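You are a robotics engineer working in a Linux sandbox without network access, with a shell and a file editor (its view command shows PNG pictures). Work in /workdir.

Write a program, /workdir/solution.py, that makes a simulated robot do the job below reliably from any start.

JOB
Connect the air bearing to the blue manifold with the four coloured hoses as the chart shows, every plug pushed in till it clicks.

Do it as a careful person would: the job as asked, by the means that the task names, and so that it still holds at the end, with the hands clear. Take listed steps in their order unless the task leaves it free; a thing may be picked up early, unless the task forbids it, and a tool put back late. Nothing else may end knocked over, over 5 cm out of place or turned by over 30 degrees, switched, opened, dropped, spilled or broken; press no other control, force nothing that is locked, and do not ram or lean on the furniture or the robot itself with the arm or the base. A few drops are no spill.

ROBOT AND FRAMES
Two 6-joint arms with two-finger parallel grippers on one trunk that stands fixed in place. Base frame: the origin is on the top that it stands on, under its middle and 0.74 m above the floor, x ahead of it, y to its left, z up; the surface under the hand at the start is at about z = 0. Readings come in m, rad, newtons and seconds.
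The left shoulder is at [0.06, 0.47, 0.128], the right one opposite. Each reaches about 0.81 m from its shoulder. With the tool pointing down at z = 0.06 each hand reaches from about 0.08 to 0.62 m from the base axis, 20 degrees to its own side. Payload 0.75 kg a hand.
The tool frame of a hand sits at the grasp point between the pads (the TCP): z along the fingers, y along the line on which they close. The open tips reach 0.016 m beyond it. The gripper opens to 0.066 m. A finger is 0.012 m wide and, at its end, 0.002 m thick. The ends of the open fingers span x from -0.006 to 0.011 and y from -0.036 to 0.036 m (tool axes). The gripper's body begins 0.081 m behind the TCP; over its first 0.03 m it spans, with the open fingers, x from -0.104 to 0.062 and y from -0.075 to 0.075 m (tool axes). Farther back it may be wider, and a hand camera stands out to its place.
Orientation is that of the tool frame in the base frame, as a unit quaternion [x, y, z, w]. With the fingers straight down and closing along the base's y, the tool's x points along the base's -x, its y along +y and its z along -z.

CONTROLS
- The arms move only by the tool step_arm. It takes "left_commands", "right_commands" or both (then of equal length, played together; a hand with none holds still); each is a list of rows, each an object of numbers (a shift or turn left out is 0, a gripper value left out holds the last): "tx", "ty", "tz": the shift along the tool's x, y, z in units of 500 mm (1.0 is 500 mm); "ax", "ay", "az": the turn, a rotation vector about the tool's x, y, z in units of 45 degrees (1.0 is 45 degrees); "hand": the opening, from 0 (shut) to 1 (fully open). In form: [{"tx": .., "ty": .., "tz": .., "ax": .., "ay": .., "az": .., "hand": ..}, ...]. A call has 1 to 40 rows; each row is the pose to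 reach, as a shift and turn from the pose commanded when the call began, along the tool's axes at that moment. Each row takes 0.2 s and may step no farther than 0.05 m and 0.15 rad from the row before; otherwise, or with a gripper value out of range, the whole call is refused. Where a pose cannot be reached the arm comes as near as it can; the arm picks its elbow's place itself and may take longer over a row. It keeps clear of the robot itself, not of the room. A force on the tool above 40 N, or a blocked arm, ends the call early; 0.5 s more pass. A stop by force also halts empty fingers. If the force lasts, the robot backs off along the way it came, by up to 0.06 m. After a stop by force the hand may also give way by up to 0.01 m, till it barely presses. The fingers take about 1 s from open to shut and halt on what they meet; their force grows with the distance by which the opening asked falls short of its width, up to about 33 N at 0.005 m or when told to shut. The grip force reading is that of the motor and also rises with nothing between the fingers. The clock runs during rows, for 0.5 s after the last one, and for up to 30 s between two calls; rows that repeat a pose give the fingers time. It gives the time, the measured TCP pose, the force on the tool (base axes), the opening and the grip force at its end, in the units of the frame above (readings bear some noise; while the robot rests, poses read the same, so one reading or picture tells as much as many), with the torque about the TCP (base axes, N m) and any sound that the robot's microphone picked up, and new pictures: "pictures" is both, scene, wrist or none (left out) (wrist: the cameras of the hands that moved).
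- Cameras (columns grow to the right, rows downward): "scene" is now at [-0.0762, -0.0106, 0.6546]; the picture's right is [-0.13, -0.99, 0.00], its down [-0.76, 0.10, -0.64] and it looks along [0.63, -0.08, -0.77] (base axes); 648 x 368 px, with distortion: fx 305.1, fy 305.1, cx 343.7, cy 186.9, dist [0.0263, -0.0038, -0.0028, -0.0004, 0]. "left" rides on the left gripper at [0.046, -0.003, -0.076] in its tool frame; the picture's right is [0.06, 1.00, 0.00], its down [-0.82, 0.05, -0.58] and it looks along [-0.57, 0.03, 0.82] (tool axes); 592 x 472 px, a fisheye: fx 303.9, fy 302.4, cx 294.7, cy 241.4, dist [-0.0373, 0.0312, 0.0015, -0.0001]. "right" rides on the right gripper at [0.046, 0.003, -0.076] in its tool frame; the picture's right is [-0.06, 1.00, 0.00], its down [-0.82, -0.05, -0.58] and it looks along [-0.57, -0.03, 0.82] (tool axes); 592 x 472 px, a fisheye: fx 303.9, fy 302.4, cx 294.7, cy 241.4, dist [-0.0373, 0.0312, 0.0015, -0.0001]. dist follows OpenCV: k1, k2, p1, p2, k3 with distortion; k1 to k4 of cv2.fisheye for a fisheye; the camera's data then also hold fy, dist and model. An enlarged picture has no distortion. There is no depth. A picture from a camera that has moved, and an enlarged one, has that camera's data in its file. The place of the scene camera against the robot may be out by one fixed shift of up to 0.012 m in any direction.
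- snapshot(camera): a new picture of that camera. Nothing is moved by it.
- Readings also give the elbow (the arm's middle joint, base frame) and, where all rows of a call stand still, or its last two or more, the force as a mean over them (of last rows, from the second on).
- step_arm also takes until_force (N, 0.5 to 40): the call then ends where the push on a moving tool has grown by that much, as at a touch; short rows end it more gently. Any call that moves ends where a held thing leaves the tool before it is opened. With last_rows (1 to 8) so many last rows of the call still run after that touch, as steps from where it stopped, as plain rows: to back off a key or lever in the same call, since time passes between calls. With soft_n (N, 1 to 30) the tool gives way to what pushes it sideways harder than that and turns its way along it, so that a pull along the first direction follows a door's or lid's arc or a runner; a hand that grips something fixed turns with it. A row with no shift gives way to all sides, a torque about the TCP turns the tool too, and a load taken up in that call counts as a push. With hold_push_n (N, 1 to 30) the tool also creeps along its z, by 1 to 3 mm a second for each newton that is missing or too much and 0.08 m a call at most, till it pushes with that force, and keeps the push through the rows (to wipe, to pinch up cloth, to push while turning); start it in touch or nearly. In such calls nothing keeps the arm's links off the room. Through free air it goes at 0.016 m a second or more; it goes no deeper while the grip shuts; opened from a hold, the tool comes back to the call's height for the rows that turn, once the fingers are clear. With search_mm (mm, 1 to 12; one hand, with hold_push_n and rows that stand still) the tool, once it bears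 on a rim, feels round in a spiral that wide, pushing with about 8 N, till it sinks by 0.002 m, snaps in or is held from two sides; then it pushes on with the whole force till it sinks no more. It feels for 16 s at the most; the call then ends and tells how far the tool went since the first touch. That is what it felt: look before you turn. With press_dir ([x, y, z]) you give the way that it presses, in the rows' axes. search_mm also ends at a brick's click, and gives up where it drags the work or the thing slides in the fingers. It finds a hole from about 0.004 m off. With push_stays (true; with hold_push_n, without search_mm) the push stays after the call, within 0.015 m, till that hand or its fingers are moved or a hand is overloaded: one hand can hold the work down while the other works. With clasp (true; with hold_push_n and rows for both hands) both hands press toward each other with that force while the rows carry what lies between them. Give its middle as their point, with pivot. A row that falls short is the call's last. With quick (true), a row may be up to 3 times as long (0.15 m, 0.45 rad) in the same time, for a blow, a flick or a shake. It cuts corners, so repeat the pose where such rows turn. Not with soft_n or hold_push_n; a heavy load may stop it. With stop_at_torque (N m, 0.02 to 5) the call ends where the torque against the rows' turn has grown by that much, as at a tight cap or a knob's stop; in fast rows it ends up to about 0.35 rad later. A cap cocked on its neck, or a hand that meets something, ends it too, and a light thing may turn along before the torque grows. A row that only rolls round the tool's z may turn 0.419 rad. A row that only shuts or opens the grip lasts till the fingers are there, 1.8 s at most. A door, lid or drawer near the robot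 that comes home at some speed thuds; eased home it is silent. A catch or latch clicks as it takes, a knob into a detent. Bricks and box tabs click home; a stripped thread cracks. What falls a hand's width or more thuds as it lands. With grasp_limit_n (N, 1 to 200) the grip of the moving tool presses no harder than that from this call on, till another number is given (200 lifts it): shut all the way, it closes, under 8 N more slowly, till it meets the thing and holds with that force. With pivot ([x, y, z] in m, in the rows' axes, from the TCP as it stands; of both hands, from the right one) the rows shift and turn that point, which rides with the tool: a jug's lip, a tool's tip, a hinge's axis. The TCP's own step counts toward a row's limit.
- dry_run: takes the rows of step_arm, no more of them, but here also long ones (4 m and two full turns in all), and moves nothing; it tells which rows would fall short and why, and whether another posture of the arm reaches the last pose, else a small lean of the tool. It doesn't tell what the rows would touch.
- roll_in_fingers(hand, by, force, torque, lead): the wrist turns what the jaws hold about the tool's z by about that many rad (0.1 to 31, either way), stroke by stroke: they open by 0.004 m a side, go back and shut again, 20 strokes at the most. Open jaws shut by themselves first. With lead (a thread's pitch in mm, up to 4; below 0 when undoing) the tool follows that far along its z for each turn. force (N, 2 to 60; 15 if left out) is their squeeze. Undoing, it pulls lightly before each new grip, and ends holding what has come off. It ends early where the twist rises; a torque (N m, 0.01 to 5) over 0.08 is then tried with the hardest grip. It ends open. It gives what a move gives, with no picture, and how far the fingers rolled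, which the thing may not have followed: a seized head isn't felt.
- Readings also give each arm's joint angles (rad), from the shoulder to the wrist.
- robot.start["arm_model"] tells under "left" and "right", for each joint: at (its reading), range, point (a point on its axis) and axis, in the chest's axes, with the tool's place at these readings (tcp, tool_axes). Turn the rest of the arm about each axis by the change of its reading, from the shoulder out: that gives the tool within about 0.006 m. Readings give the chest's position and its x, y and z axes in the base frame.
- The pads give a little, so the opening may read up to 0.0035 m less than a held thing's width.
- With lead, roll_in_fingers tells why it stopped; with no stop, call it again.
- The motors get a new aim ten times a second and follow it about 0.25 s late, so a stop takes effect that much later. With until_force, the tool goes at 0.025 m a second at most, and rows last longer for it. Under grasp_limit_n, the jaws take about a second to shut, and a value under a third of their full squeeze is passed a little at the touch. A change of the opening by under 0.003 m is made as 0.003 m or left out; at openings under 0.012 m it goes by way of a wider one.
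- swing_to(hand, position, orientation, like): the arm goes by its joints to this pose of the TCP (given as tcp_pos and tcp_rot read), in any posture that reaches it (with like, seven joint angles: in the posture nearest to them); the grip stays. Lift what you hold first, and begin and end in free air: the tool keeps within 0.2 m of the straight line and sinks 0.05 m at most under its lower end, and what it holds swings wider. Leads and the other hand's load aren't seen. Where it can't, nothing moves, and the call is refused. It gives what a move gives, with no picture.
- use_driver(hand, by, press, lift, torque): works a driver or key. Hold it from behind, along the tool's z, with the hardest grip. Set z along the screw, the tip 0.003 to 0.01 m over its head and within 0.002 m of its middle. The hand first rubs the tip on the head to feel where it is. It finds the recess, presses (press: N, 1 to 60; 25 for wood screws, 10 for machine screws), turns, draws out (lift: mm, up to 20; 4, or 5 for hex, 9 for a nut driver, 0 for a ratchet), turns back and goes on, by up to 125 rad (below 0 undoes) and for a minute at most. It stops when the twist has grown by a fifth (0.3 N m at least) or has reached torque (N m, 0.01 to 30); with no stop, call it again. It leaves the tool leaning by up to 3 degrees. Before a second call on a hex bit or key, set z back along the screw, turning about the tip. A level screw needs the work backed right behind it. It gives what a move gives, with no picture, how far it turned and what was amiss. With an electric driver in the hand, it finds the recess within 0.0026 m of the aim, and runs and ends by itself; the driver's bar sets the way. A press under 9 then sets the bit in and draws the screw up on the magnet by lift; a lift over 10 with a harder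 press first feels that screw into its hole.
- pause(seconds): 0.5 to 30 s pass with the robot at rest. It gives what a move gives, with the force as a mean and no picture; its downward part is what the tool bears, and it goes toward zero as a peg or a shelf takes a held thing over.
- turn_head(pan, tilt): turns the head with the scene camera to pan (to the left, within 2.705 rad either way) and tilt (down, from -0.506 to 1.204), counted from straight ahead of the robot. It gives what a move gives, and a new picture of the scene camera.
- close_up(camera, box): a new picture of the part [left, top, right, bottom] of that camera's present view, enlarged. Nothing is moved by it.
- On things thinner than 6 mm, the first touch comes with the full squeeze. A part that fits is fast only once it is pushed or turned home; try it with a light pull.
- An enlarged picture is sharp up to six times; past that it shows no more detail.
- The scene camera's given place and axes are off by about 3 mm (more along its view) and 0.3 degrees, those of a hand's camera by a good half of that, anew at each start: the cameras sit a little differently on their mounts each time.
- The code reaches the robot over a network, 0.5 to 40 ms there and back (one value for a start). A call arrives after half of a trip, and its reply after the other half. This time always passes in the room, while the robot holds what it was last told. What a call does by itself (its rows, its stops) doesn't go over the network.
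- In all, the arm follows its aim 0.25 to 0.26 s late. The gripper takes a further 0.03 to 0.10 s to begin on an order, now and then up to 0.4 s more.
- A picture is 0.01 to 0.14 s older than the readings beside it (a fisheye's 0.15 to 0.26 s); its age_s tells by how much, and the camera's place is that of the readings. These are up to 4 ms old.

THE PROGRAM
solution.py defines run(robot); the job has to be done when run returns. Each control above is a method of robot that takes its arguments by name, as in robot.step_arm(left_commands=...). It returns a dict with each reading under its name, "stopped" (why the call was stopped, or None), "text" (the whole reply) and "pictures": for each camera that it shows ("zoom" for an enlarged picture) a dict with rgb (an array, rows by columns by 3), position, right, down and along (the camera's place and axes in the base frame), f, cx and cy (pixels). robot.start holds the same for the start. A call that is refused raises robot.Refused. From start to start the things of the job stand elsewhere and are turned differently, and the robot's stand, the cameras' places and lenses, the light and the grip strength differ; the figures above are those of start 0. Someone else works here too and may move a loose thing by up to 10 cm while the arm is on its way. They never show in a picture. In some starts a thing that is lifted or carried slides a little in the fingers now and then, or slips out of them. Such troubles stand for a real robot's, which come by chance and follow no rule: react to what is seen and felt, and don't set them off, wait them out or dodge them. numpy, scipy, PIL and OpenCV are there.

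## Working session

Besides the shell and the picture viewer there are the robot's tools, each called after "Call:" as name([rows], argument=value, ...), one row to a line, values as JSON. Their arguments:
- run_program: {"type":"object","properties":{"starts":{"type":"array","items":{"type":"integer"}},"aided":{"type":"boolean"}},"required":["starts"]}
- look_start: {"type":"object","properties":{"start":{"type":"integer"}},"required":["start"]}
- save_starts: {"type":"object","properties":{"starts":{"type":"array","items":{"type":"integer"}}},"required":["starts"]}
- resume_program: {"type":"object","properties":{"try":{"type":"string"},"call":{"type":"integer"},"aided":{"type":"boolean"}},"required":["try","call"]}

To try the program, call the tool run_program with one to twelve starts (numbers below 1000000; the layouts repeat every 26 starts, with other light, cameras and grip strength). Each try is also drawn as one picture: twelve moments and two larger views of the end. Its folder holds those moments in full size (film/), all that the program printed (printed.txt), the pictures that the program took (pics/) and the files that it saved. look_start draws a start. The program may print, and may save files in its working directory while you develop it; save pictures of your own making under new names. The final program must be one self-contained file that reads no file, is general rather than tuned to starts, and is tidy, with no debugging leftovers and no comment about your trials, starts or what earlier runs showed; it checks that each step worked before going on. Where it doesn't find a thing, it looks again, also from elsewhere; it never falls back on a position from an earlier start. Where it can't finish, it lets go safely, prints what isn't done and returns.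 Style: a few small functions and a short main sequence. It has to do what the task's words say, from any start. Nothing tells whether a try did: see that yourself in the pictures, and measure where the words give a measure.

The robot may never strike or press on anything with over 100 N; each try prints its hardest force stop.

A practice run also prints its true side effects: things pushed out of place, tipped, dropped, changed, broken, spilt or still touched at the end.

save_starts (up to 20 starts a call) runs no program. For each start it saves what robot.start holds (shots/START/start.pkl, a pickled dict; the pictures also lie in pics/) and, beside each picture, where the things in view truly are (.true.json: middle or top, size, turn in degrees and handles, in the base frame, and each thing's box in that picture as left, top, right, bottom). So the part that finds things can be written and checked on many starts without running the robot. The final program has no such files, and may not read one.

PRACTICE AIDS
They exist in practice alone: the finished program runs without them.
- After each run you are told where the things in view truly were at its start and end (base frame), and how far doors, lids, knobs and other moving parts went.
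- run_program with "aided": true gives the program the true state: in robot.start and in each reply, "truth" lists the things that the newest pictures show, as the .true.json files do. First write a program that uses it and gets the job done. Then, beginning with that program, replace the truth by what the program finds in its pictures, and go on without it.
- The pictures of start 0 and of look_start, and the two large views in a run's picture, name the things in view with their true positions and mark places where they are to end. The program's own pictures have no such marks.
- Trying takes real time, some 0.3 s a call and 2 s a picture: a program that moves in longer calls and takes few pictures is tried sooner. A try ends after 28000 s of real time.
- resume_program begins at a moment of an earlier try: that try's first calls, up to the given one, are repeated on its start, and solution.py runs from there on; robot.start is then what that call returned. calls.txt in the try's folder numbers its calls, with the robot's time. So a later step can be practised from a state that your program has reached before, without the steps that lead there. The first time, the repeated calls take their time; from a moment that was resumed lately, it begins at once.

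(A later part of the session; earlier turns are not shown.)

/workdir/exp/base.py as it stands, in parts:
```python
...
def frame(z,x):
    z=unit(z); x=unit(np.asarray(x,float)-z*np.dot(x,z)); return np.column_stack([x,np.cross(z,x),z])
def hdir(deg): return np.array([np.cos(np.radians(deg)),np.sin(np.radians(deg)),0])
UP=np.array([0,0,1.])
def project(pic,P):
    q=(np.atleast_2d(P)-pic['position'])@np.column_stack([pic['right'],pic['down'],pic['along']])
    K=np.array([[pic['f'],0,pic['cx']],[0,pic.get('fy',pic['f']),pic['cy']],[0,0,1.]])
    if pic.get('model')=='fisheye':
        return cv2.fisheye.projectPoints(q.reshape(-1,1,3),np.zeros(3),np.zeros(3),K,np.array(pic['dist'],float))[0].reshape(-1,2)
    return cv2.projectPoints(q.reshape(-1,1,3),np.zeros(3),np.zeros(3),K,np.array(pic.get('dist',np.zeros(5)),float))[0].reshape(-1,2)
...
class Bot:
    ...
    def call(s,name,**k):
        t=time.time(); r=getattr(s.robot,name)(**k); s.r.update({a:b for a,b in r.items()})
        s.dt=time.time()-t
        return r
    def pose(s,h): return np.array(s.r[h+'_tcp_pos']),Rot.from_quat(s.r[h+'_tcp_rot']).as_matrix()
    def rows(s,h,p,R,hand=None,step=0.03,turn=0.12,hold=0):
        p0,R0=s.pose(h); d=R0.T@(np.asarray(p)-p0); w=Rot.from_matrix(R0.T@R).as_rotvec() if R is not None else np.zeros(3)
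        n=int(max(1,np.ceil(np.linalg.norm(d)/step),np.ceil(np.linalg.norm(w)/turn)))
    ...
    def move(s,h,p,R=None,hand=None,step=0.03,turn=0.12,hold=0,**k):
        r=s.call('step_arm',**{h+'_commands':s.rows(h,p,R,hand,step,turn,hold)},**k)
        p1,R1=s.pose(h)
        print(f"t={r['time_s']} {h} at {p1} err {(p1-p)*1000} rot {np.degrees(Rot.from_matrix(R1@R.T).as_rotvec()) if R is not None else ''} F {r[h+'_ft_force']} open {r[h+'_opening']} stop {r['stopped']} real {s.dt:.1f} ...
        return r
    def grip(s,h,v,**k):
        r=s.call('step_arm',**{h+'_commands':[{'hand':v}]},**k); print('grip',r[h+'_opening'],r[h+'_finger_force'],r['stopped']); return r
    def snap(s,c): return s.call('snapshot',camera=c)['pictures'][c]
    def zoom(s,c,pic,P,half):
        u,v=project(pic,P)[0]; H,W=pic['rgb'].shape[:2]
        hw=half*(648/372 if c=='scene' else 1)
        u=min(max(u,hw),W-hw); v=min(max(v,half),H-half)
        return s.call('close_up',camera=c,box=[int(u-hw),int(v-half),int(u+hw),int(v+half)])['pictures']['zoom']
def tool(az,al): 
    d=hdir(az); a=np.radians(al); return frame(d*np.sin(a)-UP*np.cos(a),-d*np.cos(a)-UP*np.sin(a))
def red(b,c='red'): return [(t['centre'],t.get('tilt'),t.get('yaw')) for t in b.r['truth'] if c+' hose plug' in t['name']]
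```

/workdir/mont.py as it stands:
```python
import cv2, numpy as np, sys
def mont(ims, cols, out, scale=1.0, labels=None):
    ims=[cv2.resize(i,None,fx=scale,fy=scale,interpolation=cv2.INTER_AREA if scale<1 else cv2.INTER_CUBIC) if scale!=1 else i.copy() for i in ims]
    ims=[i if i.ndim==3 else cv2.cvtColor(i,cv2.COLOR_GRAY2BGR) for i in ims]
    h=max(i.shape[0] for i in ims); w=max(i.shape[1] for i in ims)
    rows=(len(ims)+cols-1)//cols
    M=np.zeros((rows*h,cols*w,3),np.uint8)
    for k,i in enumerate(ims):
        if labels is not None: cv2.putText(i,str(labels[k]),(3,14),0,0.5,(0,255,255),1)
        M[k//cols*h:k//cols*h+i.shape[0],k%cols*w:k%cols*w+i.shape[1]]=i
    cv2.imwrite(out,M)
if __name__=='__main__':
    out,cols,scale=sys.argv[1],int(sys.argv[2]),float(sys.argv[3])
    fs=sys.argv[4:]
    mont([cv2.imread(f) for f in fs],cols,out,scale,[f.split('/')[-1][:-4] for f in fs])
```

View /workdir/tmp/a.png

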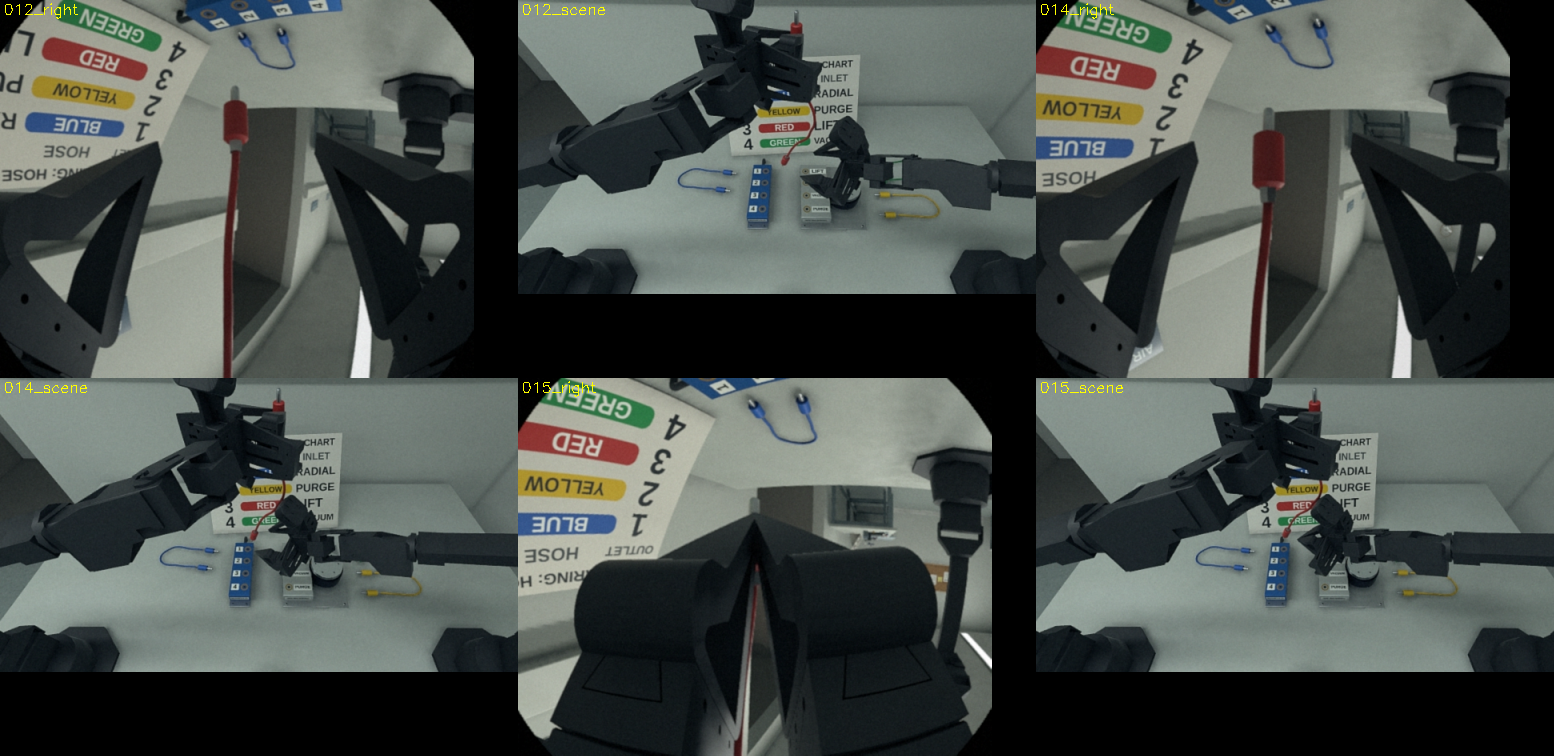

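```bash
cd /workdir; cat > exp/rings0.py <<'E'
def topview(pic,centre,half,res,z):
    n=int(2*half/res); g=(np.arange(n)-n/2+.5)*res
    X,Y=np.meshgrid(centre[0]+g,centre[1]+g,indexing='ij')
    P=np.stack([X,Y,np.full_like(X,z)],-1)
    uv=project(pic,P.reshape(-1,3)).reshape(n,n,2).astype(np.float32)
    return cv2.remap(pic['rgb'],uv,None,cv2.INTER_LINEAR),P
def gold(rgb):
    f=cv2.GaussianBlur(rgb.astype(np.float32),(0,0),1); r,g,b=f[...,0],f[...,1],f[...,2]
    return (r-b)/(f.sum(2)/3+15)
def rings_scene(pic,centre):
    im,P=topview(pic,centre,0.2,0.0005,0.04)
    g=gold(im); y,x=np.mgrid[-32:33,-32:33]; r=np.hypot(x,y)*0.0005
    T=((r>0.0075)&(r<0.011)).astype(np.float32); O=(((r>0.0125)&(r<0.015))|((r>0.004)&(r<0.006))).astype(np.float32)
    s=cv2.filter2D(g,-1,T/T.sum()-O/O.sum()); out=[]
    for i in range(8):
        k=np.unravel_index(s.argmax(),s.shape); out.append(P[k]); cv2.circle(s,(int(k[1]),int(k[0])),50,0,-1)
    out=np.array(out); out=out[np.argsort(-out[:,1])]
    return np.r_[out[:4][np.argsort(-out[:4,0])],out[4:][np.argsort(-out[4:,0])]]
E
cat > exp/e4.py <<'E'
def run(robot):
    b=Bot(robot)
    T=robot.start['truth']
    r=b.call('swing_to',hand='right',position=[0.3,-0.4,0.3],orientation=Rot.from_matrix(frame(-UP,hdir(200))).as_quat().tolist())
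    r=b.call('turn_head',pan=0.0,tilt=0.95); sc=r['pictures']['scene']
    pl=[t for t in T if t['name']=='red hose plug']
    c=np.array(pl[1]['centre']); a=hdir(pl[1]['yaw']+90); 
    hose=np.array([t for t in T if t['name']=='red test hose'][0]['centre'])
    if a@(c-hose)<0: a=-a
    th=np.radians(38); R=frame(a*np.sin(th)-UP*np.cos(th),a)
    try:
        r=b.call('swing_to',hand='left',position=(c+[0,0,0.15]).tolist(),orientation=Rot.from_matrix(R).as_quat().tolist()); print(b.r['left_joint angles'])
    except robot.Refused as e: print(e); return
    S=rings_scene(b.zoom('scene',sc,[0.3,0.0,0.04],55),[0.3,0,0]); print(S.tolist())
    b.move('left',c-R[:,2]*0.06,R,hand=0.6,hold=2,pictures='both')
    b.move('left',c-R[:,2]*0.03,R,hand=0.6,hold=2)
    b.move('left',c-R[:,2]*0.009-a*0.003,R,hand=0.6,step=0.01,hold=2,pictures='both')
    b.grip('left',0,pictures='wrist'); print(red(b))
    b.move('left',c+[0,0,0.3],R); print(b.r['left_joint angles'])
    R=tool(-90,52)
    r=b.call('swing_to',hand='left',position=(S[2]+[0,0,0.25]).tolist(),orientation=Rot.from_matrix(R).as_quat().tolist()); print(b.r['left_joint angles'])
    b.snap('scene');print(red(b))
    for h in [0.12,0.07,0.05]:
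        b.move('left',S[2]+[0,0,h]-R[:,2]*0.008,R,hold=2,pictures='both');print(red(b))
        b.call('close_up',camera='left',box=[160,0,440,280])
    b.call('close_up',camera='left',box=[215,100,375,260])
    b.zoom('scene',sc,S[2]+[0,0,0.02],30)
E
cat exp/base.py exp/rings0.py exp/e4.py > solution.py
```

```text
(no output)
```

Call:
run_program(starts=[3], aided=true)

```text
start 3: the program ran to its end; ended at 20 s after 19 calls; force stops 0; side effects: none; picture: runs/008_start3/film.png
truly, at the start (base frame, m): blue test hose middle [0.378, 0.299, 0.004]; blue hose plug middle [0.334, 0.213, 0.008], turned 160.0 degrees; blue hose plug middle [0.398, 0.204, 0.008], turned 171.0 degrees; yellow test hose middle [0.287, -0.353, 0.004]; yellow hose plug middle [0.256, -0.262, 0.008], turned 177.0 degrees; yellow hose plug middle [0.32, -0.262, 0.008], turned 4.0 degrees; red test hose middle [0.182, 0.305, 0.004]; red hose plug middle [0.203, 0.21, 0.008], turned 33.0 degrees; red hose plug middle [0.257, 0.244, 0.008], turned -150.0 degrees; green test hose middle [0.416, -0.349, 0.004]; green hose plug middle [0.367, -0.266, 0.008], turned -173.0 degrees; green hose plug middle [0.43, -0.254, 0.008], turned -176.0 degrees; hose chart middle [0.58, 0.006, 0.133], turned -85.0 degrees
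truly, at the end (base frame, m): blue test hose middle [0.378, 0.299, 0.004]; blue hose plug middle [0.334, 0.213, 0.008], turned 160.0 degrees; blue hose plug middle [0.398, 0.204, 0.008], turned 171.0 degrees; yellow test hose middle [0.287, -0.353, 0.004]; yellow hose plug middle [0.256, -0.262, 0.008], turned 177.0 degrees; yellow hose plug middle [0.32, -0.262, 0.008], turned 4.0 degrees; red test hose middle [0.182, 0.305, 0.004]; red hose plug middle [0.203, 0.21, 0.008], turned 33.0 degrees; red hose plug middle [0.257, 0.244, 0.008], turned -150.0 degrees; green test hose middle [0.416, -0.349, 0.004]; green hose plug middle [0.367, -0.266, 0.008], turned -173.0 degrees; green hose plug middle [0.43, -0.254, 0.008], turned -176.0 degrees; hose chart middle [0.58, 0.006, 0.133], turned -85.0 degrees
[0.723, -0.52, 0.0, 2.449, 0.346, 0.627, 2.581]
[[0.38025, 0.10825, 0.04], [0.33825, 0.10825, 0.04], [0.29625, 0.10825, 0.04], [0.25375, 0.10825, 0.04], [0.37975, 0.08325, 0.04], [0.33775, 0.08325, 0.04], [0.29575, 0.08325, 0.04], [0.25325, 0.08325, 0.04]]
t=7.1 left at [0.2408 0.2712 0.07  ] err [ 2.2698 -4.7907 14.7194] rot [-0.6873 -0.6466  0.4179] F [1.0, 0.5, 3.2] open 0.04 stop None real 2.3
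t=7.8 left at [0.2412 0.2708 0.0681] err [-6.5651 10.8046 36.4597] rot [-0.9074 -0.5196  0.4472] F [0.9, 0.5, 4.1] open 0.04 stop None real 0.5
t=8.6 left at [0.2411 0.2709 0.068 ] err [-11.6295  19.5033  52.9079] rot [-0.7405 -0.4475  0.5149] F [0.1, 0.4, 3.9] open 0.04 stop None real 1.7
grip 0.0 25.0 None
[([0.203, 0.21, 0.008], 90, 33.0), ([0.257, 0.244, 0.008], 90, -150.0)]
t=12.3 left at [0.2573 0.2441 0.3032] err [ 0.3  0.1 -4.8] rot [0.249  0.3181 0.1583] F [-3.4, 2.8, -6.1] open 0.0 stop None real 1.1
[0.721, -0.579, 0.0, 1.984, 0.222, 1.114, 2.784]
[0.717, -0.152, 0.0, 1.806, -2.347, -0.977, 2.009]
[([0.203, 0.21, 0.008], 90, 33.0), ([0.257, 0.244, 0.008], 90, -150.0)]
t=17.7 left at [0.298  0.1128 0.1695] err [ 1.75   -1.7541  4.5747] rot [-0.1879 -0.4298 -0.5116] F [0.2, -0.5, 4.3] open 0.0 stop None real 2.7
[([0.203, 0.21, 0.008], 90, 33.0), ([0.257, 0.244, 0.008], 90, -150.0)]
t=19.1 left at [0.2983 0.1152 0.115 ] err [2.05   0.6459 0.0747] rot [-0.3691 -0.2558  0.2149] F [1.5, 0.0, 5.6] open 0.0 stop None real 2.0
[([0.203, 0.21, 0.008], 90, 33.0), ([0.257, 0.244, 0.008], 90, -150.0)]
t=20.3 left at [0.2966 0.1141 0.0949] err [ 0.35   -0.4541 -0.0253] rot [ 0.1745 -0.0746  0.2167] F [1.7, 0.8, 3.7] open 0.0 stop None real 1.8
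[([0.203, 0.21, 0.008], 90, 33.0), ([0.257, 0.244, 0.008], 90, -150.0)]
```

```bash
cd /workdir; python3 - <<'E'
s=open('exp/base.py').read()
s=s.replace("        s.dt=time.time()-t\n","""        s.dt=time.time()-t
        ex=[l for l in r['text'].split('\\n') if not l.startswith(('left_','right_','time_s','chest','head pan')) and 'times; it has' not in l and l.strip()]
        if ex: print('   >>',name,ex)
""")
open('exp/base.py','w').write(s)
E
cat > exp/e5.py <<'E'
def run(robot):
    b=Bot(robot)
    p,R=b.pose('left'); print(b.r['left_joint angles'])
    r=b.call('dry_run',left_commands=b.rows('left',p+R[:,2]*0.05,R,step=0.01)); print(r)
    b.move('left',p+R[:,2]*0.05,R,pictures='scene')
E
cat exp/base.py exp/e5.py > solution.py
```

```text
(no output)
```

Call:
resume_program(try="008_start3", call=5, aided=false)

```text
start 3: the program ran to its end; ended at 8 s after 2 calls; force stops 0; side effects: none; picture: runs/009_start3/film.png
truly, at the start (base frame, m): blue test hose middle [0.378, 0.299, 0.004]; blue hose plug middle [0.334, 0.213, 0.008], turned 160.0 degrees; blue hose plug middle [0.398, 0.204, 0.008], turned 171.0 degrees; yellow test hose middle [0.287, -0.353, 0.004]; yellow hose plug middle [0.256, -0.262, 0.008], turned 177.0 degrees; yellow hose plug middle [0.32, -0.262, 0.008], turned 4.0 degrees; red test hose middle [0.182, 0.305, 0.004]; red hose plug middle [0.203, 0.21, 0.008], turned 33.0 degrees; red hose plug middle [0.257, 0.244, 0.008], turned -150.0 degrees; green test hose middle [0.416, -0.349, 0.004]; green hose plug middle [0.367, -0.266, 0.008], turned -173.0 degrees; green hose plug middle [0.43, -0.254, 0.008], turned -176.0 degrees; hose chart middle [0.58, 0.006, 0.133], turned -85.0 degrees
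truly, at the end (base frame, m): blue test hose middle [0.378, 0.299, 0.004]; blue hose plug middle [0.334, 0.213, 0.008], turned 160.0 degrees; blue hose plug middle [0.398, 0.204, 0.008], turned 171.0 degrees; yellow test hose middle [0.287, -0.353, 0.004]; yellow hose plug middle [0.256, -0.262, 0.008], turned 177.0 degrees; yellow hose plug middle [0.32, -0.262, 0.008], turned 4.0 degrees; red test hose middle [0.182, 0.305, 0.004]; red hose plug middle [0.203, 0.21, 0.008], turned 33.0 degrees; red hose plug middle [0.257, 0.244, 0.008], turned -150.0 degrees; green test hose middle [0.416, -0.349, 0.004]; green hose plug middle [0.367, -0.266, 0.008], turned -173.0 degrees; green hose plug middle [0.43, -0.254, 0.008], turned -176.0 degrees; hose chart middle [0.58, 0.006, 0.133], turned -85.0 degrees
[0.66, -0.449, 0.0, 2.744, 0.873, 0.309, 1.988]
   >> dry_run ["left hand would fall short: row 1, 2, 3, 4, 5 (row 1: the arm would meet the robot's body; short by 0.008 m and 0.0 rad; another posture of the arm reaches the last pose)"]
{'stopped': None, 'text': "left hand would fall short: row 1, 2, 3, 4, 5 (row 1: the arm would meet the robot's body; short by 0.008 m and 0.0 rad; another posture of the arm reaches the last pose)", 'left hand would fall short': "row 1, 2, 3, 4, 5 (row 1: the arm would meet the robot's body; short by 0.008 m and 0.0 rad; another posture of the arm reaches the last pose)", 'pictures': {}}
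   >> step_arm ["left hand out of reach, approached as far as the arm can: row 1 (row 1: the arm would meet the robot's body; short by 0.024 m and 0.0 rad)", "left joints allow a turn about the tool's z of: [5.061, -1.047]"]
t=7.9 left at [0.242  0.2709 0.0679] err [-14.573   26.8592  37.1339] rot [-0.0547 -0.0057  0.5343] F [0.0, 1.7, 4.4] open 0.04 stop None real 0.9
```

```bash
cd /workdir; python3 - <<'E'
s=open('exp/rings0.py').read()
s=s.replace("return (r-b)/(f.sum(2)/3+15)","return np.maximum(0,np.minimum(r-b,2*(g-b))/(f.sum(2)/3+15)-0.08)")
open('exp/rings0.py','w').write(s)
E
cat > exp/e6.py <<'E'
def run(robot):
    b=Bot(robot)
    sc=b.snap('scene')
    S=rings_scene(b.zoom('scene',sc,[0.3,0.0,0.04],55),[0.3,0,0]); print(S.tolist())
    b.call('pause',seconds=2); b.snap('scene'); print(red(b))
    B=np.array(min(red(b),key=lambda t:t[0][2])[0])
    R=tool(60,28)
    b.move('right',B-R[:,2]*0.06-hdir(60)*0.06,R,hold=3); print(red(b))
    b.move('right',B-R[:,2]*0.008-hdir(60)*0.03+[0,0,0.005],R,hold=3,step=0.01,pictures='both'); print(red(b))
    b.move('right',B-R[:,2]*0.008+[0,0,0.007],R,pictures='both',hold=3,step=0.01); print(red(b))
    b.grip('right',0,pictures='both'); print(red(b))
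    b.move('left',[0.28,0.12,0.32],tool(-60,90),pictures='scene')
    R=tool(80,45)
    for h in [0.12,0.07,0.05]:
        b.move('right',S[6]+[0,0,h]-R[:,2]*0.008,R,hold=2,pictures='both');print(red(b))
        b.call('close_up',camera='right',box=[160,0,440,280])
    b.call('close_up',camera='right',box=[215,100,375,260])
    b.zoom('scene',sc,S[6]+[0,0,0.02],30)
E
cat exp/base.py exp/rings0.py exp/e6.py > solution.py; cat runs/006_start3/calls.txt | tail -9
```

```text
15 22.2 s step_arm
16 23.3 s turn_head
17 26.5 s step_arm
18 28.5 s pause
19 28.6 s snapshot
20 32.1 s step_arm
21 34.3 s step_arm
22 36.3 s step_arm
23 37.8 s step_arm
```

Call:
resume_program(try="006_start3", call=18, aided=true)

```text
start 3: the program ran to its end; ended at 47 s after 17 calls; force stops 0; side effects: ab red a is still touched; ab red b is still touched; picture: runs/010_start3/film.png
truly, at the start (base frame, m): blue test hose middle [0.378, 0.299, 0.004]; blue hose plug middle [0.334, 0.213, 0.008], turned 160.0 degrees; blue hose plug middle [0.398, 0.204, 0.008], turned 171.0 degrees; yellow test hose middle [0.287, -0.353, 0.004]; yellow hose plug middle [0.256, -0.262, 0.008], turned 177.0 degrees; yellow hose plug middle [0.32, -0.262, 0.008], turned 4.0 degrees; red test hose middle [0.182, 0.305, 0.004]; red hose plug middle [0.203, 0.21, 0.008], turned 33.0 degrees; red hose plug middle [0.257, 0.244, 0.008], turned -150.0 degrees; green test hose middle [0.416, -0.349, 0.004]; green hose plug middle [0.367, -0.266, 0.008], turned -173.0 degrees; green hose plug middle [0.43, -0.254, 0.008], turned -176.0 degrees; hose chart middle [0.58, 0.006, 0.133], turned -85.0 degrees
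truly, at the end (base frame, m): blue test hose middle [0.378, 0.299, 0.004]; blue hose plug middle [0.334, 0.213, 0.008], turned 160.0 degrees; blue hose plug middle [0.398, 0.204, 0.008], turned 171.0 degrees; yellow test hose middle [0.287, -0.353, 0.004]; yellow hose plug middle [0.256, -0.262, 0.008], turned 177.0 degrees; yellow hose plug middle [0.32, -0.262, 0.008], turned 4.0 degrees; red test hose middle [0.3, 0.036, 0.209]; red hose plug middle [0.288, -0.038, 0.077], turned 146.0 degrees; red hose plug middle [0.287, 0.087, 0.355], turned 121.0 degrees; green test hose middle [0.416, -0.349, 0.004]; green hose plug middle [0.367, -0.266, 0.008], turned -173.0 degrees; hose chart middle [0.58, 0.006, 0.133], turned -85.0 degrees
ken']
[([0.245, -0.033, 0.169], 19, 122.0), ([0.275, -0.006, 0.477], 178, 121.0)]
   >> step_arm ["right joints allow a turn about the tool's z of: [2.793, -3.316]"]
t=35.0 right at [ 0.1993 -0.1136  0.2199] err [-1.6159 -4.244  -2.0769] rot [-1.0755 -0.565   0.1555] F [-0.9, -7.1, -1.2] open 0.0659 stop None real 1.7
[([0.245, -0.033, 0.169], 19, 121.0), ([0.275, -0.006, 0.477], 178, 121.0)]
   >> step_arm ["right joints allow a turn about the tool's z of: [2.793, -3.142]"]
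t=37.8 right at [ 0.2253 -0.0622  0.181 ] err [-2.8221  0.0334 -0.0636] rot [-0.2677 -0.1306  0.307 ] F [-3.5, -8.9, -0.9] open 0.0659 stop None real 2.6
[([0.245, -0.032, 0.168], 19, 121.0), ([0.275, -0.006, 0.477], 178, 121.0)]
   >> step_arm ["right joints allow a turn about the tool's z of: [2.793, -3.142]"]
t=39.7 right at [ 0.2447 -0.0339  0.1828] err [ 1.5779  2.3526 -0.2636] rot [ 0.624   0.1593 -0.0898] F [-2.2, -3.0, 1.7] open 0.0659 stop None real 2.1
[([0.245, -0.032, 0.168], 19, 121.0), ([0.275, -0.006, 0.477], 178, 121.0)]
   >> step_arm ["right joints allow a turn about the tool's z of: [2.793, -3.142]"]
grip 0.0147 31.7 None
[([0.248, -0.034, 0.168], 19, 125.0), ([0.275, -0.006, 0.477], 178, 121.0)]
   >> step_arm ['left hand out of reach, approached as far as the arm can: row 6 (row 6: joint 4, 6 at its end (1 is at the shoulder); short by 0.011 m and 0.017 rad)', "left joints allow a turn about the tool's z of: [6.109, 0.0]"]
t=43.0 left at [0.2736 0.0928 0.3487] err [ -6.4 -27.2  28.7] rot [ 0.9205 -0.9995  0.4499] F [2.9, -10.0, 2.5] open 0.0146 stop None real 2.9
   >> step_arm ["right joints allow a turn about the tool's z of: [3.84, -2.094]"]
t=44.7 right at [ 0.2949 -0.0411  0.1667] err [1.1323 1.2209 1.0431] rot [-0.2646  0.1718  0.313 ] F [3.3, 4.3, 1.8] open 0.0147 stop None real 3.3
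[([0.292, -0.038, 0.148], 5, 145.0), ([0.287, 0.086, 0.355], 178, 121.0)]
   >> step_arm ["right joints allow a turn about the tool's z of: [4.189, -1.92]"]
t=46.1 right at [ 0.294  -0.0423  0.1217] err [0.2323 0.0209 6.0431] rot [ 0.7877 -0.2468 -0.1775] F [1.0, 0.1, 5.8] open 0.0147 stop None real 2.4
[([0.289, -0.038, 0.103], 4, 145.0), ([0.287, 0.087, 0.355], 178, 121.0)]
   >> step_arm ["right joints allow a turn about the tool's z of: [4.363, -1.745]"]
t=47.3 right at [ 0.2938 -0.042   0.0949] err [ 0.0323  0.3209 -0.7569] rot [ 0.0068 -0.0152  0.0662] F [1.4, 1.3, 4.6] open 0.0147 stop None real 2.0
[([0.288, -0.038, 0.077], 4, 146.0), ([0.287, 0.087, 0.355], 178, 121.0)]
```

```bash
cd /workdir; sed -i "s/and 'times; it has' not in l/and 'times; it has' not in l and 'joints allow' not in l/" exp/base.py; head -5 runs/010_start3/printed.txt | cut -c1-400; P=runs/010_start3/pics; ls $P/*.png | xargs -n1 basename | tr '\n' ' ';  python3 mont.py tmp/a.png 3 1 $(ls $P/*.png | tail -6)
```

```text
   >> snapshot ['taken']
[[0.37925, 0.08375, 0.04], [0.33725, 0.08375, 0.04], [0.29525, 0.08375, 0.04], [0.25275, 0.08375, 0.04], [0.37925, -0.03825, 0.04], [0.33725, -0.03825, 0.04], [0.29475, -0.03675, 0.04], [0.25225, -0.03675, 0.04]]
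   >> snapshot ['taken']
[([0.245, -0.033, 0.169], 19, 122.0), ([0.275, -0.006, 0.477], 178, 121.0)]
   >> step_arm ["right joints allow a turn about the tool's z of: [2.793, -3.316]"]
025_scene.png 026_zoom.png 028_scene.png 030_right.png 030_scene.png 031_right.png 031_scene.png 032_right.png 032_scene.png 033_scene.png 034_right.png 034_scene.png 035_zoom.png 036_right.png 036_scene.png 037_zoom.png 038_right.png 038_scene.png 039_zoom.png 040_zoom.png 041_zoom.png 
```

View /workdir/tmp/a.png

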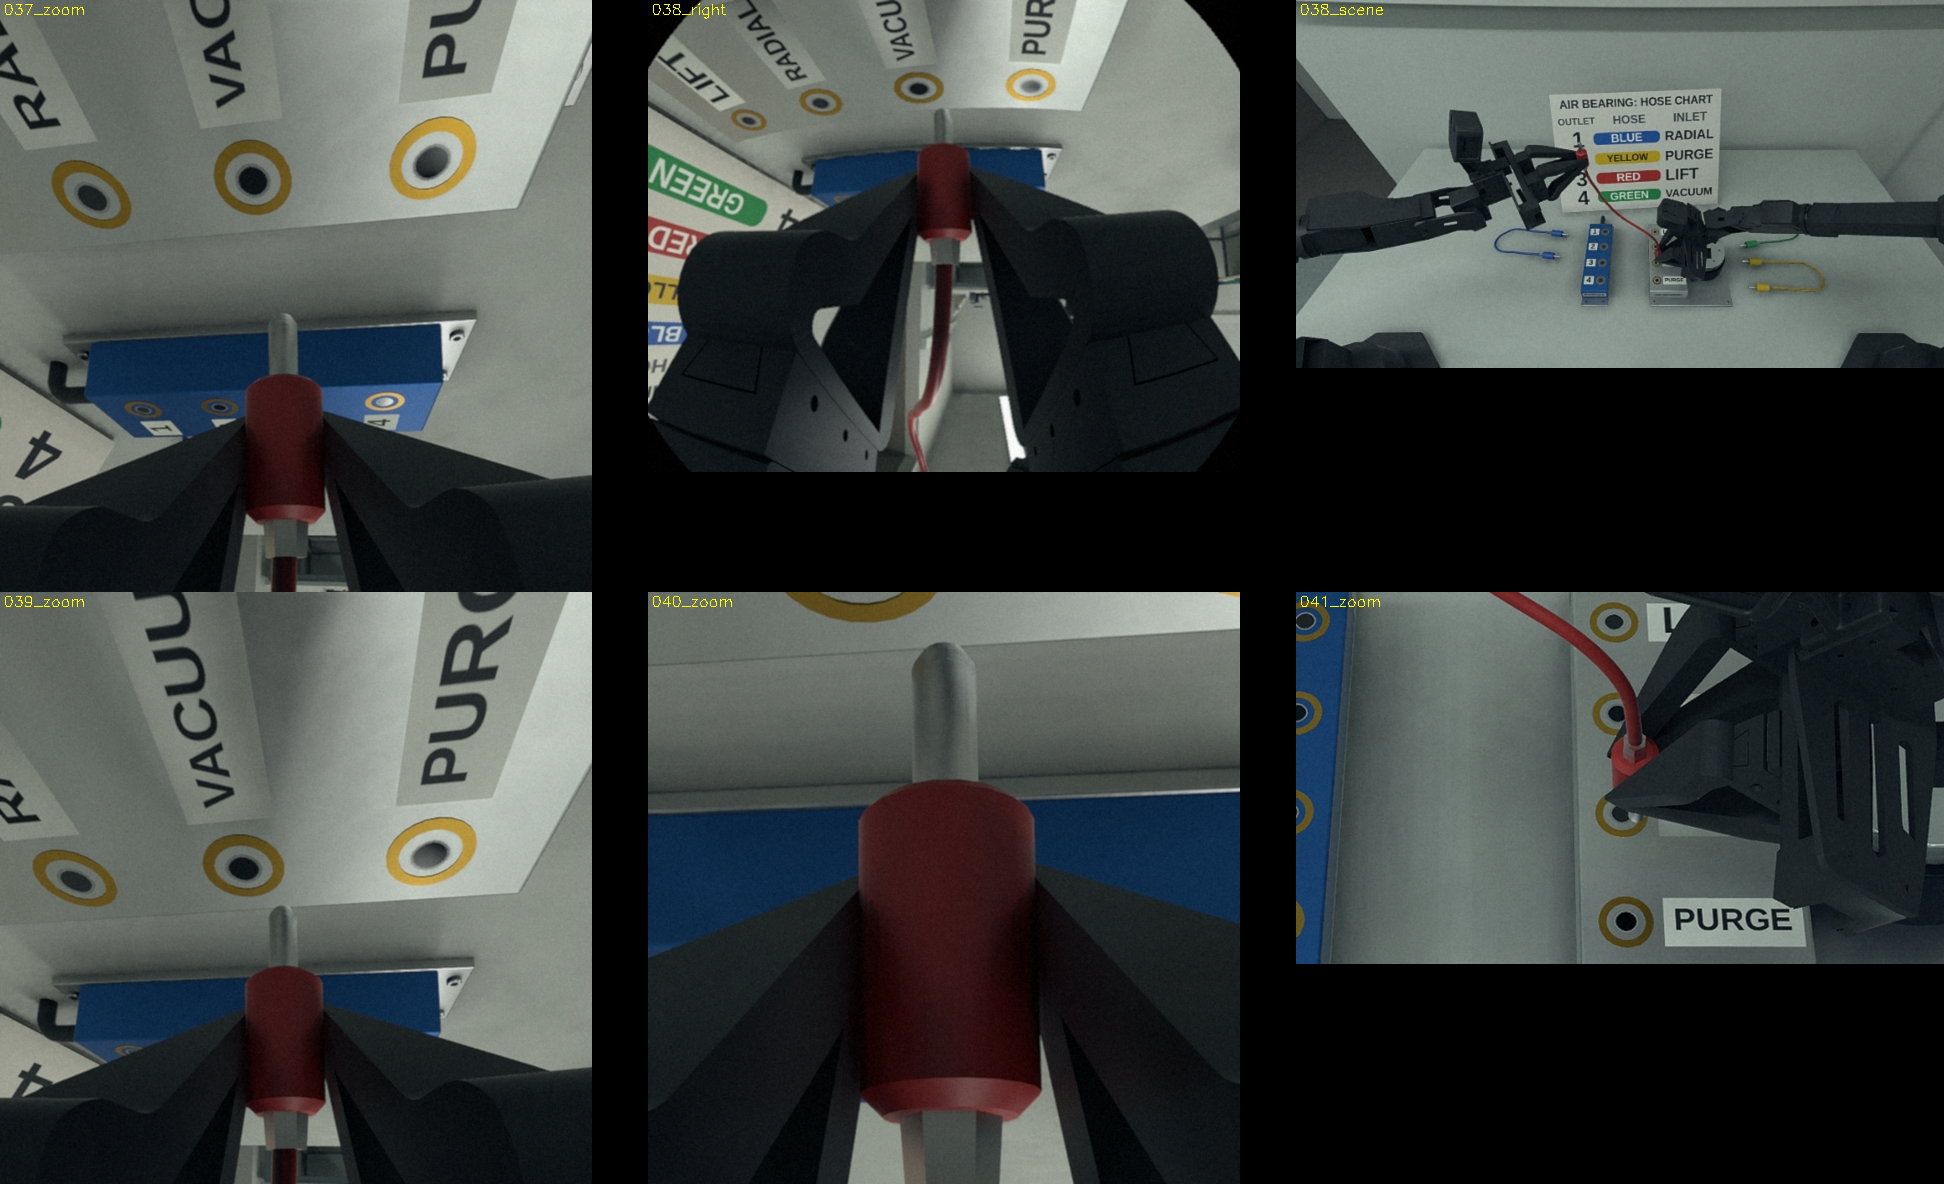

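```bash
cd /workdir; mkdir -p src; cat > src/a_head.py <<'E'
"""Connect the air bearing to the manifold with four hoses, as the chart shows."""
import cv2
import numpy as np
from scipy.optimize import least_squares
from scipy.spatial.transform import Rotation

UP = np.array([0.0, 0.0, 1.0])
SOCKET_Z, PITCH = 0.04, 0.042
RING_INNER, RING_OUTER = 0.0075, 0.011
# Plug outlines as (distance from the body's middle towards the tip, radius).
BODY = np.array([(-0.014, 0.006), (-0.012, 0.008), (0.013, 0.008), (0.014, 0.007)])
STEM = np.array([(0.014, 0.003), (0.0275, 0.003), (0.030, 0.0015)])
TIP = STEM[-1, 0]
HUES = {"red": 358, "yellow": 46, "green": 140, "blue": 218}


# ---------------------------------------------------------------- geometry

def unit(v):
    return v / np.linalg.norm(v, axis=-1, keepdims=True)


def heading(degrees):
    return np.array([np.cos(np.radians(degrees)), np.sin(np.radians(degrees)), 0.0])


def angle(a, b):
    return np.degrees(np.arccos(np.clip(unit(a) @ unit(b), -1, 1)))


def turn(vector):
    return Rotation.from_rotvec(vector).as_matrix()


def turn_between(a, b):
    axis = np.cross(a, b)
    return turn(axis / (np.linalg.norm(axis) + 1e-12) * np.radians(angle(a, b)))


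def axes(z, x):
    """The rotation with this z axis and its x axis as near to x as can be."""
    z = unit(z)
    x = unit(x - z * (x @ z))
    return np.column_stack([x, np.cross(z, x), z])


class Pose:
    """A rigid transform; pose(points) applies it and a @ b chains two."""

    def __init__(self, p=(0, 0, 0), R=np.eye(3)):
        self.p, self.R = np.array(p, float), np.array(R, float)

    def __call__(self, points):
        return np.asarray(points) @ self.R.T + self.p

    def __matmul__(self, other):
        return Pose(self(other.p), self.R @ other.R)

    @property
    def z(self):
        return self.R[:, 2]

    def inverse(self):
        return Pose(-self.R.T @ self.p, self.R.T)

    def shifted(self, shift):
        return Pose(self.p + shift, self.R)

    def turned(self, R, pivot):
        return Pose(pivot + R @ (self.p - pivot), R @ self.R)


# ---------------------------------------------------------------- pictures

class View:
    """A picture with its camera."""

    def __init__(self, picture):
        self.rgb = picture["rgb"].astype(np.float32)
        self.pose = Pose(picture["position"], axes(np.array(picture["along"]), np.array(picture["right"])))
        self.f = np.array([picture["f"], picture.get("fy", picture["f"])])
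        self.c = np.array([picture["cx"], picture["cy"]])
        self.fisheye = picture.get("model") == "fisheye"
        self.dist = np.array(picture.get("dist", np.zeros(5)), float)

    def project(self, points):
        q = self.pose.inverse()(points)
        if self.fisheye:
            r = np.hypot(q[..., :1], q[..., 1:2]) + 1e-12
            t = np.minimum(np.arctan2(r, q[..., 2:]), 1.5)
            return q[..., :2] / r * t * np.polyval(np.r_[self.dist[::-1], 1], t * t) * self.f + self.c
        n = np.clip(q[..., :2] / np.maximum(q[..., 2:], 1e-6), -2.5, 2.5)
        k1, k2, p1, p2, _ = self.dist
        rr, tangential = (n * n).sum(-1, keepdims=True), np.array([p2, p1])
        n = n * (1 + k1 * rr + k2 * rr * rr + 2 * (n @ tangential)[..., None]) + rr * tangential
        return n * self.f + self.c

    def rays(self, pixels):
        K = np.array([[self.f[0], 0, self.c[0]], [0, self.f[1], self.c[1]], [0, 0, 1]])
        undistort = cv2.fisheye.undistortPoints if self.fisheye else cv2.undistortPoints
        n = undistort(np.array(pixels, float).reshape(-1, 1, 2), K, self.dist).reshape(-1, 2)
        return unit(np.c_[n, np.ones(len(n))] @ self.pose.R.T)

    def shows(self, pixels, margin=2):
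        return ((pixels >= margin) & (pixels < np.array(self.rgb.shape[1::-1]) - margin - 1)).all(-1)

    def flatten(self, plane, size, step):
        """The picture laid onto the x-y plane of a pose, and the points of that plane."""
        x, y = (np.arange(-s / 2, s / 2, step) for s in size)
        points = plane(np.stack([*np.meshgrid(x, y), np.zeros((len(y), len(x)))], -1))
        return sample(self.rgb, self.project(points), cv2.BORDER_CONSTANT), points


def sample(image, pixels, border=cv2.BORDER_REPLICATE):
    return cv2.remap(image, pixels.astype(np.float32), None, cv2.INTER_LINEAR, borderMode=border)


def blur(image, sigma):
    return cv2.GaussianBlur(image, (0, 0), sigma)


def tint(rgb, colour):
    """How strongly each pixel leans to a hose colour; grey gives 0."""
    r, g, b = np.moveaxis(rgb, -1, 0)
    return {"red": r - np.maximum(g, b) - np.maximum(g - b, 0), "green": g - np.maximum(r, b),
            "blue": b - np.maximum(r, g), "yellow": np.minimum(r - b, 1.5 * (g - b))}[colour]


def find_edges(image, pixels, normals, reach):
    """Where an image falls off along each normal: the offsets and the edges' strengths."""
    step = max(reach / 12, 0.5)
    t = np.arange(-reach - 2 * step, reach + 2.5 * step, step)
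    along = normals[:, ::-1] * [1, -1]
    profile = sum(sample(image, (pixels + s * along)[:, None] + normals[:, None] * t[:, None]) for s in (-1.5, 0, 1.5))
    fall = (profile[:, :-2] - profile[:, 2:]) / 3
    fall = np.linalg.norm(fall, axis=2) if fall.ndim == 3 else fall
    t = t[1:-1]
    k = 1 + np.argmax((np.sqrt(np.maximum(fall, 0)) * np.exp(-0.5 * (t / reach) ** 2))[:, 1:-1], axis=1)
    before, peak, after = (fall[np.arange(len(k)), k + i] for i in (-1, 0, 1))
    within = np.clip(0.5 * (before - after) / np.minimum(before - 2 * peak + after, -1e-6), -0.5, 0.5)
    return t[k] + within * step, np.where(peak >= np.maximum(before, after), peak, 0)


def fit_outline(view, outline, guess, pivot, slack, reaches):
    """Move a model till its outline lies on the picture's edges.

    outline(pose) yields (edge image, model points, outward normals in the picture). The model turns
    about the pivot; slack is its likely error (m, rad); reaches are the edge search widths (m).
    Returns the pose and the share of the outline that the picture bears out.
    """
    centre = guess(pivot)
    scale = view.f[0] / np.linalg.norm(centre - view.pose.p)
    x, sigma = np.zeros(6), np.repeat(slack, 3)

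    def place(x):
        return guess.turned(turn(x[3:]), centre).shifted(x[:3])

    for reach in reaches:
        reach, found = max(reach * scale, 2.5), []
        for image, points, normals in outline(place(x)):
            pixels = view.project(place(x)(points))
            seen = view.shows(pixels)
            if seen.any():
                offsets, strength = find_edges(image, pixels[seen], normals[seen], reach)
                found.append((points[seen], normals[seen], pixels[seen] + normals[seen] * offsets[:, None],
                              np.clip(strength / 5 - 0.4, 0, 1)))
        if not found:
            return guess, 0.0
        points, normals, edges, trust = map(np.concatenate, zip(*found))
        width = max(reach / 4, 0.8)

        def misses(x):
            return ((view.project(place(x)(points)) - edges) * normals).sum(1) / width

        for _ in range(3):
            weight = 0.5 * np.sqrt(trust / (1 + misses(x) ** 2))
            x = least_squares(lambda x: np.r_[misses(x) * weight, x / sigma], x, method="lm", x_scale=sigma, max_nfev=15).x
    return place(x), float(np.mean(trust * (np.abs(misses(x)) < 2)))


def circle(radius, count):
    t = np.arange(count) * 2 * np.pi / count
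    return radius * np.c_[np.cos(t), np.sin(t), np.zeros(count)]
E
cat > src/b_vision.py <<'E'


# ---------------------------------------------------------------- plugs

def silhouette(view, pose, profile, count):
    """Points spread round the outline of a convex turned part, with their normals in the picture."""
    points = np.concatenate([circle(radius, 48) + UP * height for height, radius in profile])
    pixels = view.project(pose(points))
    corners = cv2.convexHull(pixels.astype(np.float32), returnPoints=False)[:, 0]
    corners = np.r_[corners, corners[:1]]
    sides = np.diff(pixels[corners], axis=0) + 1e-9
    length = np.r_[0, np.cumsum(np.linalg.norm(sides, axis=1))]
    at = (np.arange(count) + 0.5) / count * length[-1]
    normals = unit(sides[np.searchsorted(length, at) - 1, ::-1] * [1, -1])
    return np.column_stack([np.interp(at, length, points[corners, i]) for i in range(3)]), normals


def fit_plug(view, colour, guess, slack=(0.01, 0.2), reach=0.004):
    """The pose of a plug (origin in its body, z towards the tip) and how well the picture bears it out."""
    smooth = blur(view.rgb, 0.8)
    tinted = tint(smooth, colour)

    def body(pose):
        yield tinted, *silhouette(view, pose, BODY, 120)

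    def body_and_stem(pose):
        yield from body(pose)
        points, normals = silhouette(view, pose, STEM, 70)
        free = points[:, 2] > STEM[0, 0] + 0.003
        yield smooth, points[free], normals[free]

    pose, _ = fit_outline(view, body, guess, np.zeros(3), slack, [reach, reach, 0.002, 0.001])
    return fit_outline(view, body_and_stem, pose, np.zeros(3), slack, [0.001, 0.0006, 0.0004])


# ---------------------------------------------------------------- sockets

def fit_rings(view, sockets, guess, slack=(0.01, 0.06), reach=0.003):
    """The transform that lays the sockets' brass rings onto a picture, and how well it fits."""
    brass = tint(blur(view.rgb, 0.8), "yellow")

    def rings(pose):
        for radius, outward in ((RING_OUTER, 1), (RING_INNER, -1)):
            rim = sockets[:, None] + circle(radius, 32)
            pixels = view.project(pose(rim))
            normals = unit((np.roll(pixels, -1, 1) - np.roll(pixels, 1, 1))[..., ::-1] * [1, -1] + 1e-9)
            normals *= np.sign((normals * (pixels - pixels.mean(1, keepdims=True))).sum(-1, keepdims=True))
            yield brass, rim.reshape(-1, 3), outward * normals.reshape(-1, 2)

    return fit_outline(view, rings, guess, sockets[0], slack, [reach, reach, 0.0015, 0.0008, 0.0004])
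E
cat > lv.py <<'E'
import json, glob, sys, time
for f in ['a_head','b_vision']: exec(open(f'/workdir/src/{f}.py').read())
from mont import mont
np.set_printoptions(precision=4, suppress=True, linewidth=200)
def loadpic(f):
    p=json.load(open(f.replace('.png','.json')))
    p={k:(np.array(v) if isinstance(v,list) else v) for k,v in p.items()}
    p['rgb']=cv2.imread(f)[:,:,::-1].copy(); return p
def load(f): return View(loadpic(f))
def bgr(v,gain=1.0): return np.clip(v.rgb[:,:,::-1]*gain,0,255).astype(np.uint8).copy()
def dots(im,uv,col=(0,255,0)):
    for u in np.asarray(uv).reshape(-1,2):
        if np.isfinite(u).all() and abs(u).max()<5000: cv2.circle(im,tuple(int(round(k*16)) for k in u),12,col,-1,cv2.LINE_AA,4)
def drawplug(im,v,pose,col=(0,255,0)):
    for pr in (BODY,STEM): dots(im,v.project(pose(silhouette(v,pose,pr,50)[0])),col)
def drawrings(im,v,T,S,col=(255,0,255)):
    for r in (RING_INNER,RING_OUTER): dots(im,v.project(T(S[:,None]+circle(r,20))),col)
E
cat > t1.py <<'E'
from lv import *
P='runs/010_start3/pics/'
S=np.array([[0.3793-0.042*i,y,0.04] for y in (0.083,-0.0375) for i in range(4)])[[6,4,5,7]]
ims=[]
for n,z in [('035',0.148),('037',0.103),('039',0.077),('040',0.077)]:
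    v=load(P+n+'_zoom.png'); im=bgr(v,1.3)
    g=v.pose@Pose([-0.002,-0.010,0.096],axes(np.array([0,-1,0.2]),np.array([1.,0,0])))
    t=time.time(); pose,q=fit_plug(v,'red',g); c=v.pose.inverse()@pose
    print(n,'plug',c.p*1000,c.z,q,'world',pose.p,pose.z,time.time()-t)
    drawplug(im,v,pose)
    if n!='040':
        t=time.time(); T,q=fit_rings(v,S,Pose([0.006,0.002,0]),reach=0.005); drawrings(im,v,T,S)
        print('  rings',(T(S[0])-S[0])*1000,np.degrees(Rotation.from_matrix(T.R).as_rotvec()),q,time.time()-t, 'plug in true',(T.inverse()@pose).p,(T.inverse()@pose).z)
    ims.append(im)
mont(ims[1:],3,'tmp/a.png')
E
python3 t1.py
```

```text
035 plug [  0.4378 -15.0856  93.4639] [-0.0135 -0.9983  0.0569] 0.3809342384338379 world [ 0.2942 -0.0386  0.1569] [-0.0554 -0.1123 -0.9921] 0.11889386177062988
  rings [ 5.5198  1.5482 -0.3608] [ 0.0184  0.0524 -0.0805] 0.007802604231983423 0.051062583923339844 plug in true [ 0.2886 -0.0402  0.1572] [-0.0544 -0.1127 -0.9921]
037 plug [  0.4557 -14.7076  92.4149] [-0.0171 -0.9982  0.0577] 0.33374759554862976 world [ 0.2932 -0.0405  0.1122] [-0.046  -0.0934 -0.9946] 0.10048913955688477
  rings [ 4.5376  3.1735 -2.034 ] [-2.8594  4.1204 -3.1937] 0.15228426456451416 0.0562589168548584 plug in true [ 0.2838 -0.0479  0.1131] [ 0.0296 -0.0441 -0.9986]
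039 plug [  0.3813 -14.0999  90.7755] [-0.0111 -0.9954  0.0947] 0.3707258403301239 world [ 0.2929 -0.0421  0.0866] [-0.0475 -0.0701 -0.9964] 0.08864355087280273
  rings [ 6.0605  0.992  -0.79  ] [-2.3976  3.5082 -4.8321] 0.1875 0.053366661071777344 plug in true [ 0.2845 -0.0459  0.0865] [ 0.0178 -0.0296 -0.9994]
040 plug [  0.7038 -15.176   93.5796] [-0.0221 -0.9979  0.0608] 0.36192968487739563 world [ 0.293  -0.0395  0.085 ] [-0.0439 -0.1057 -0.9934] 0.11568737030029297
```

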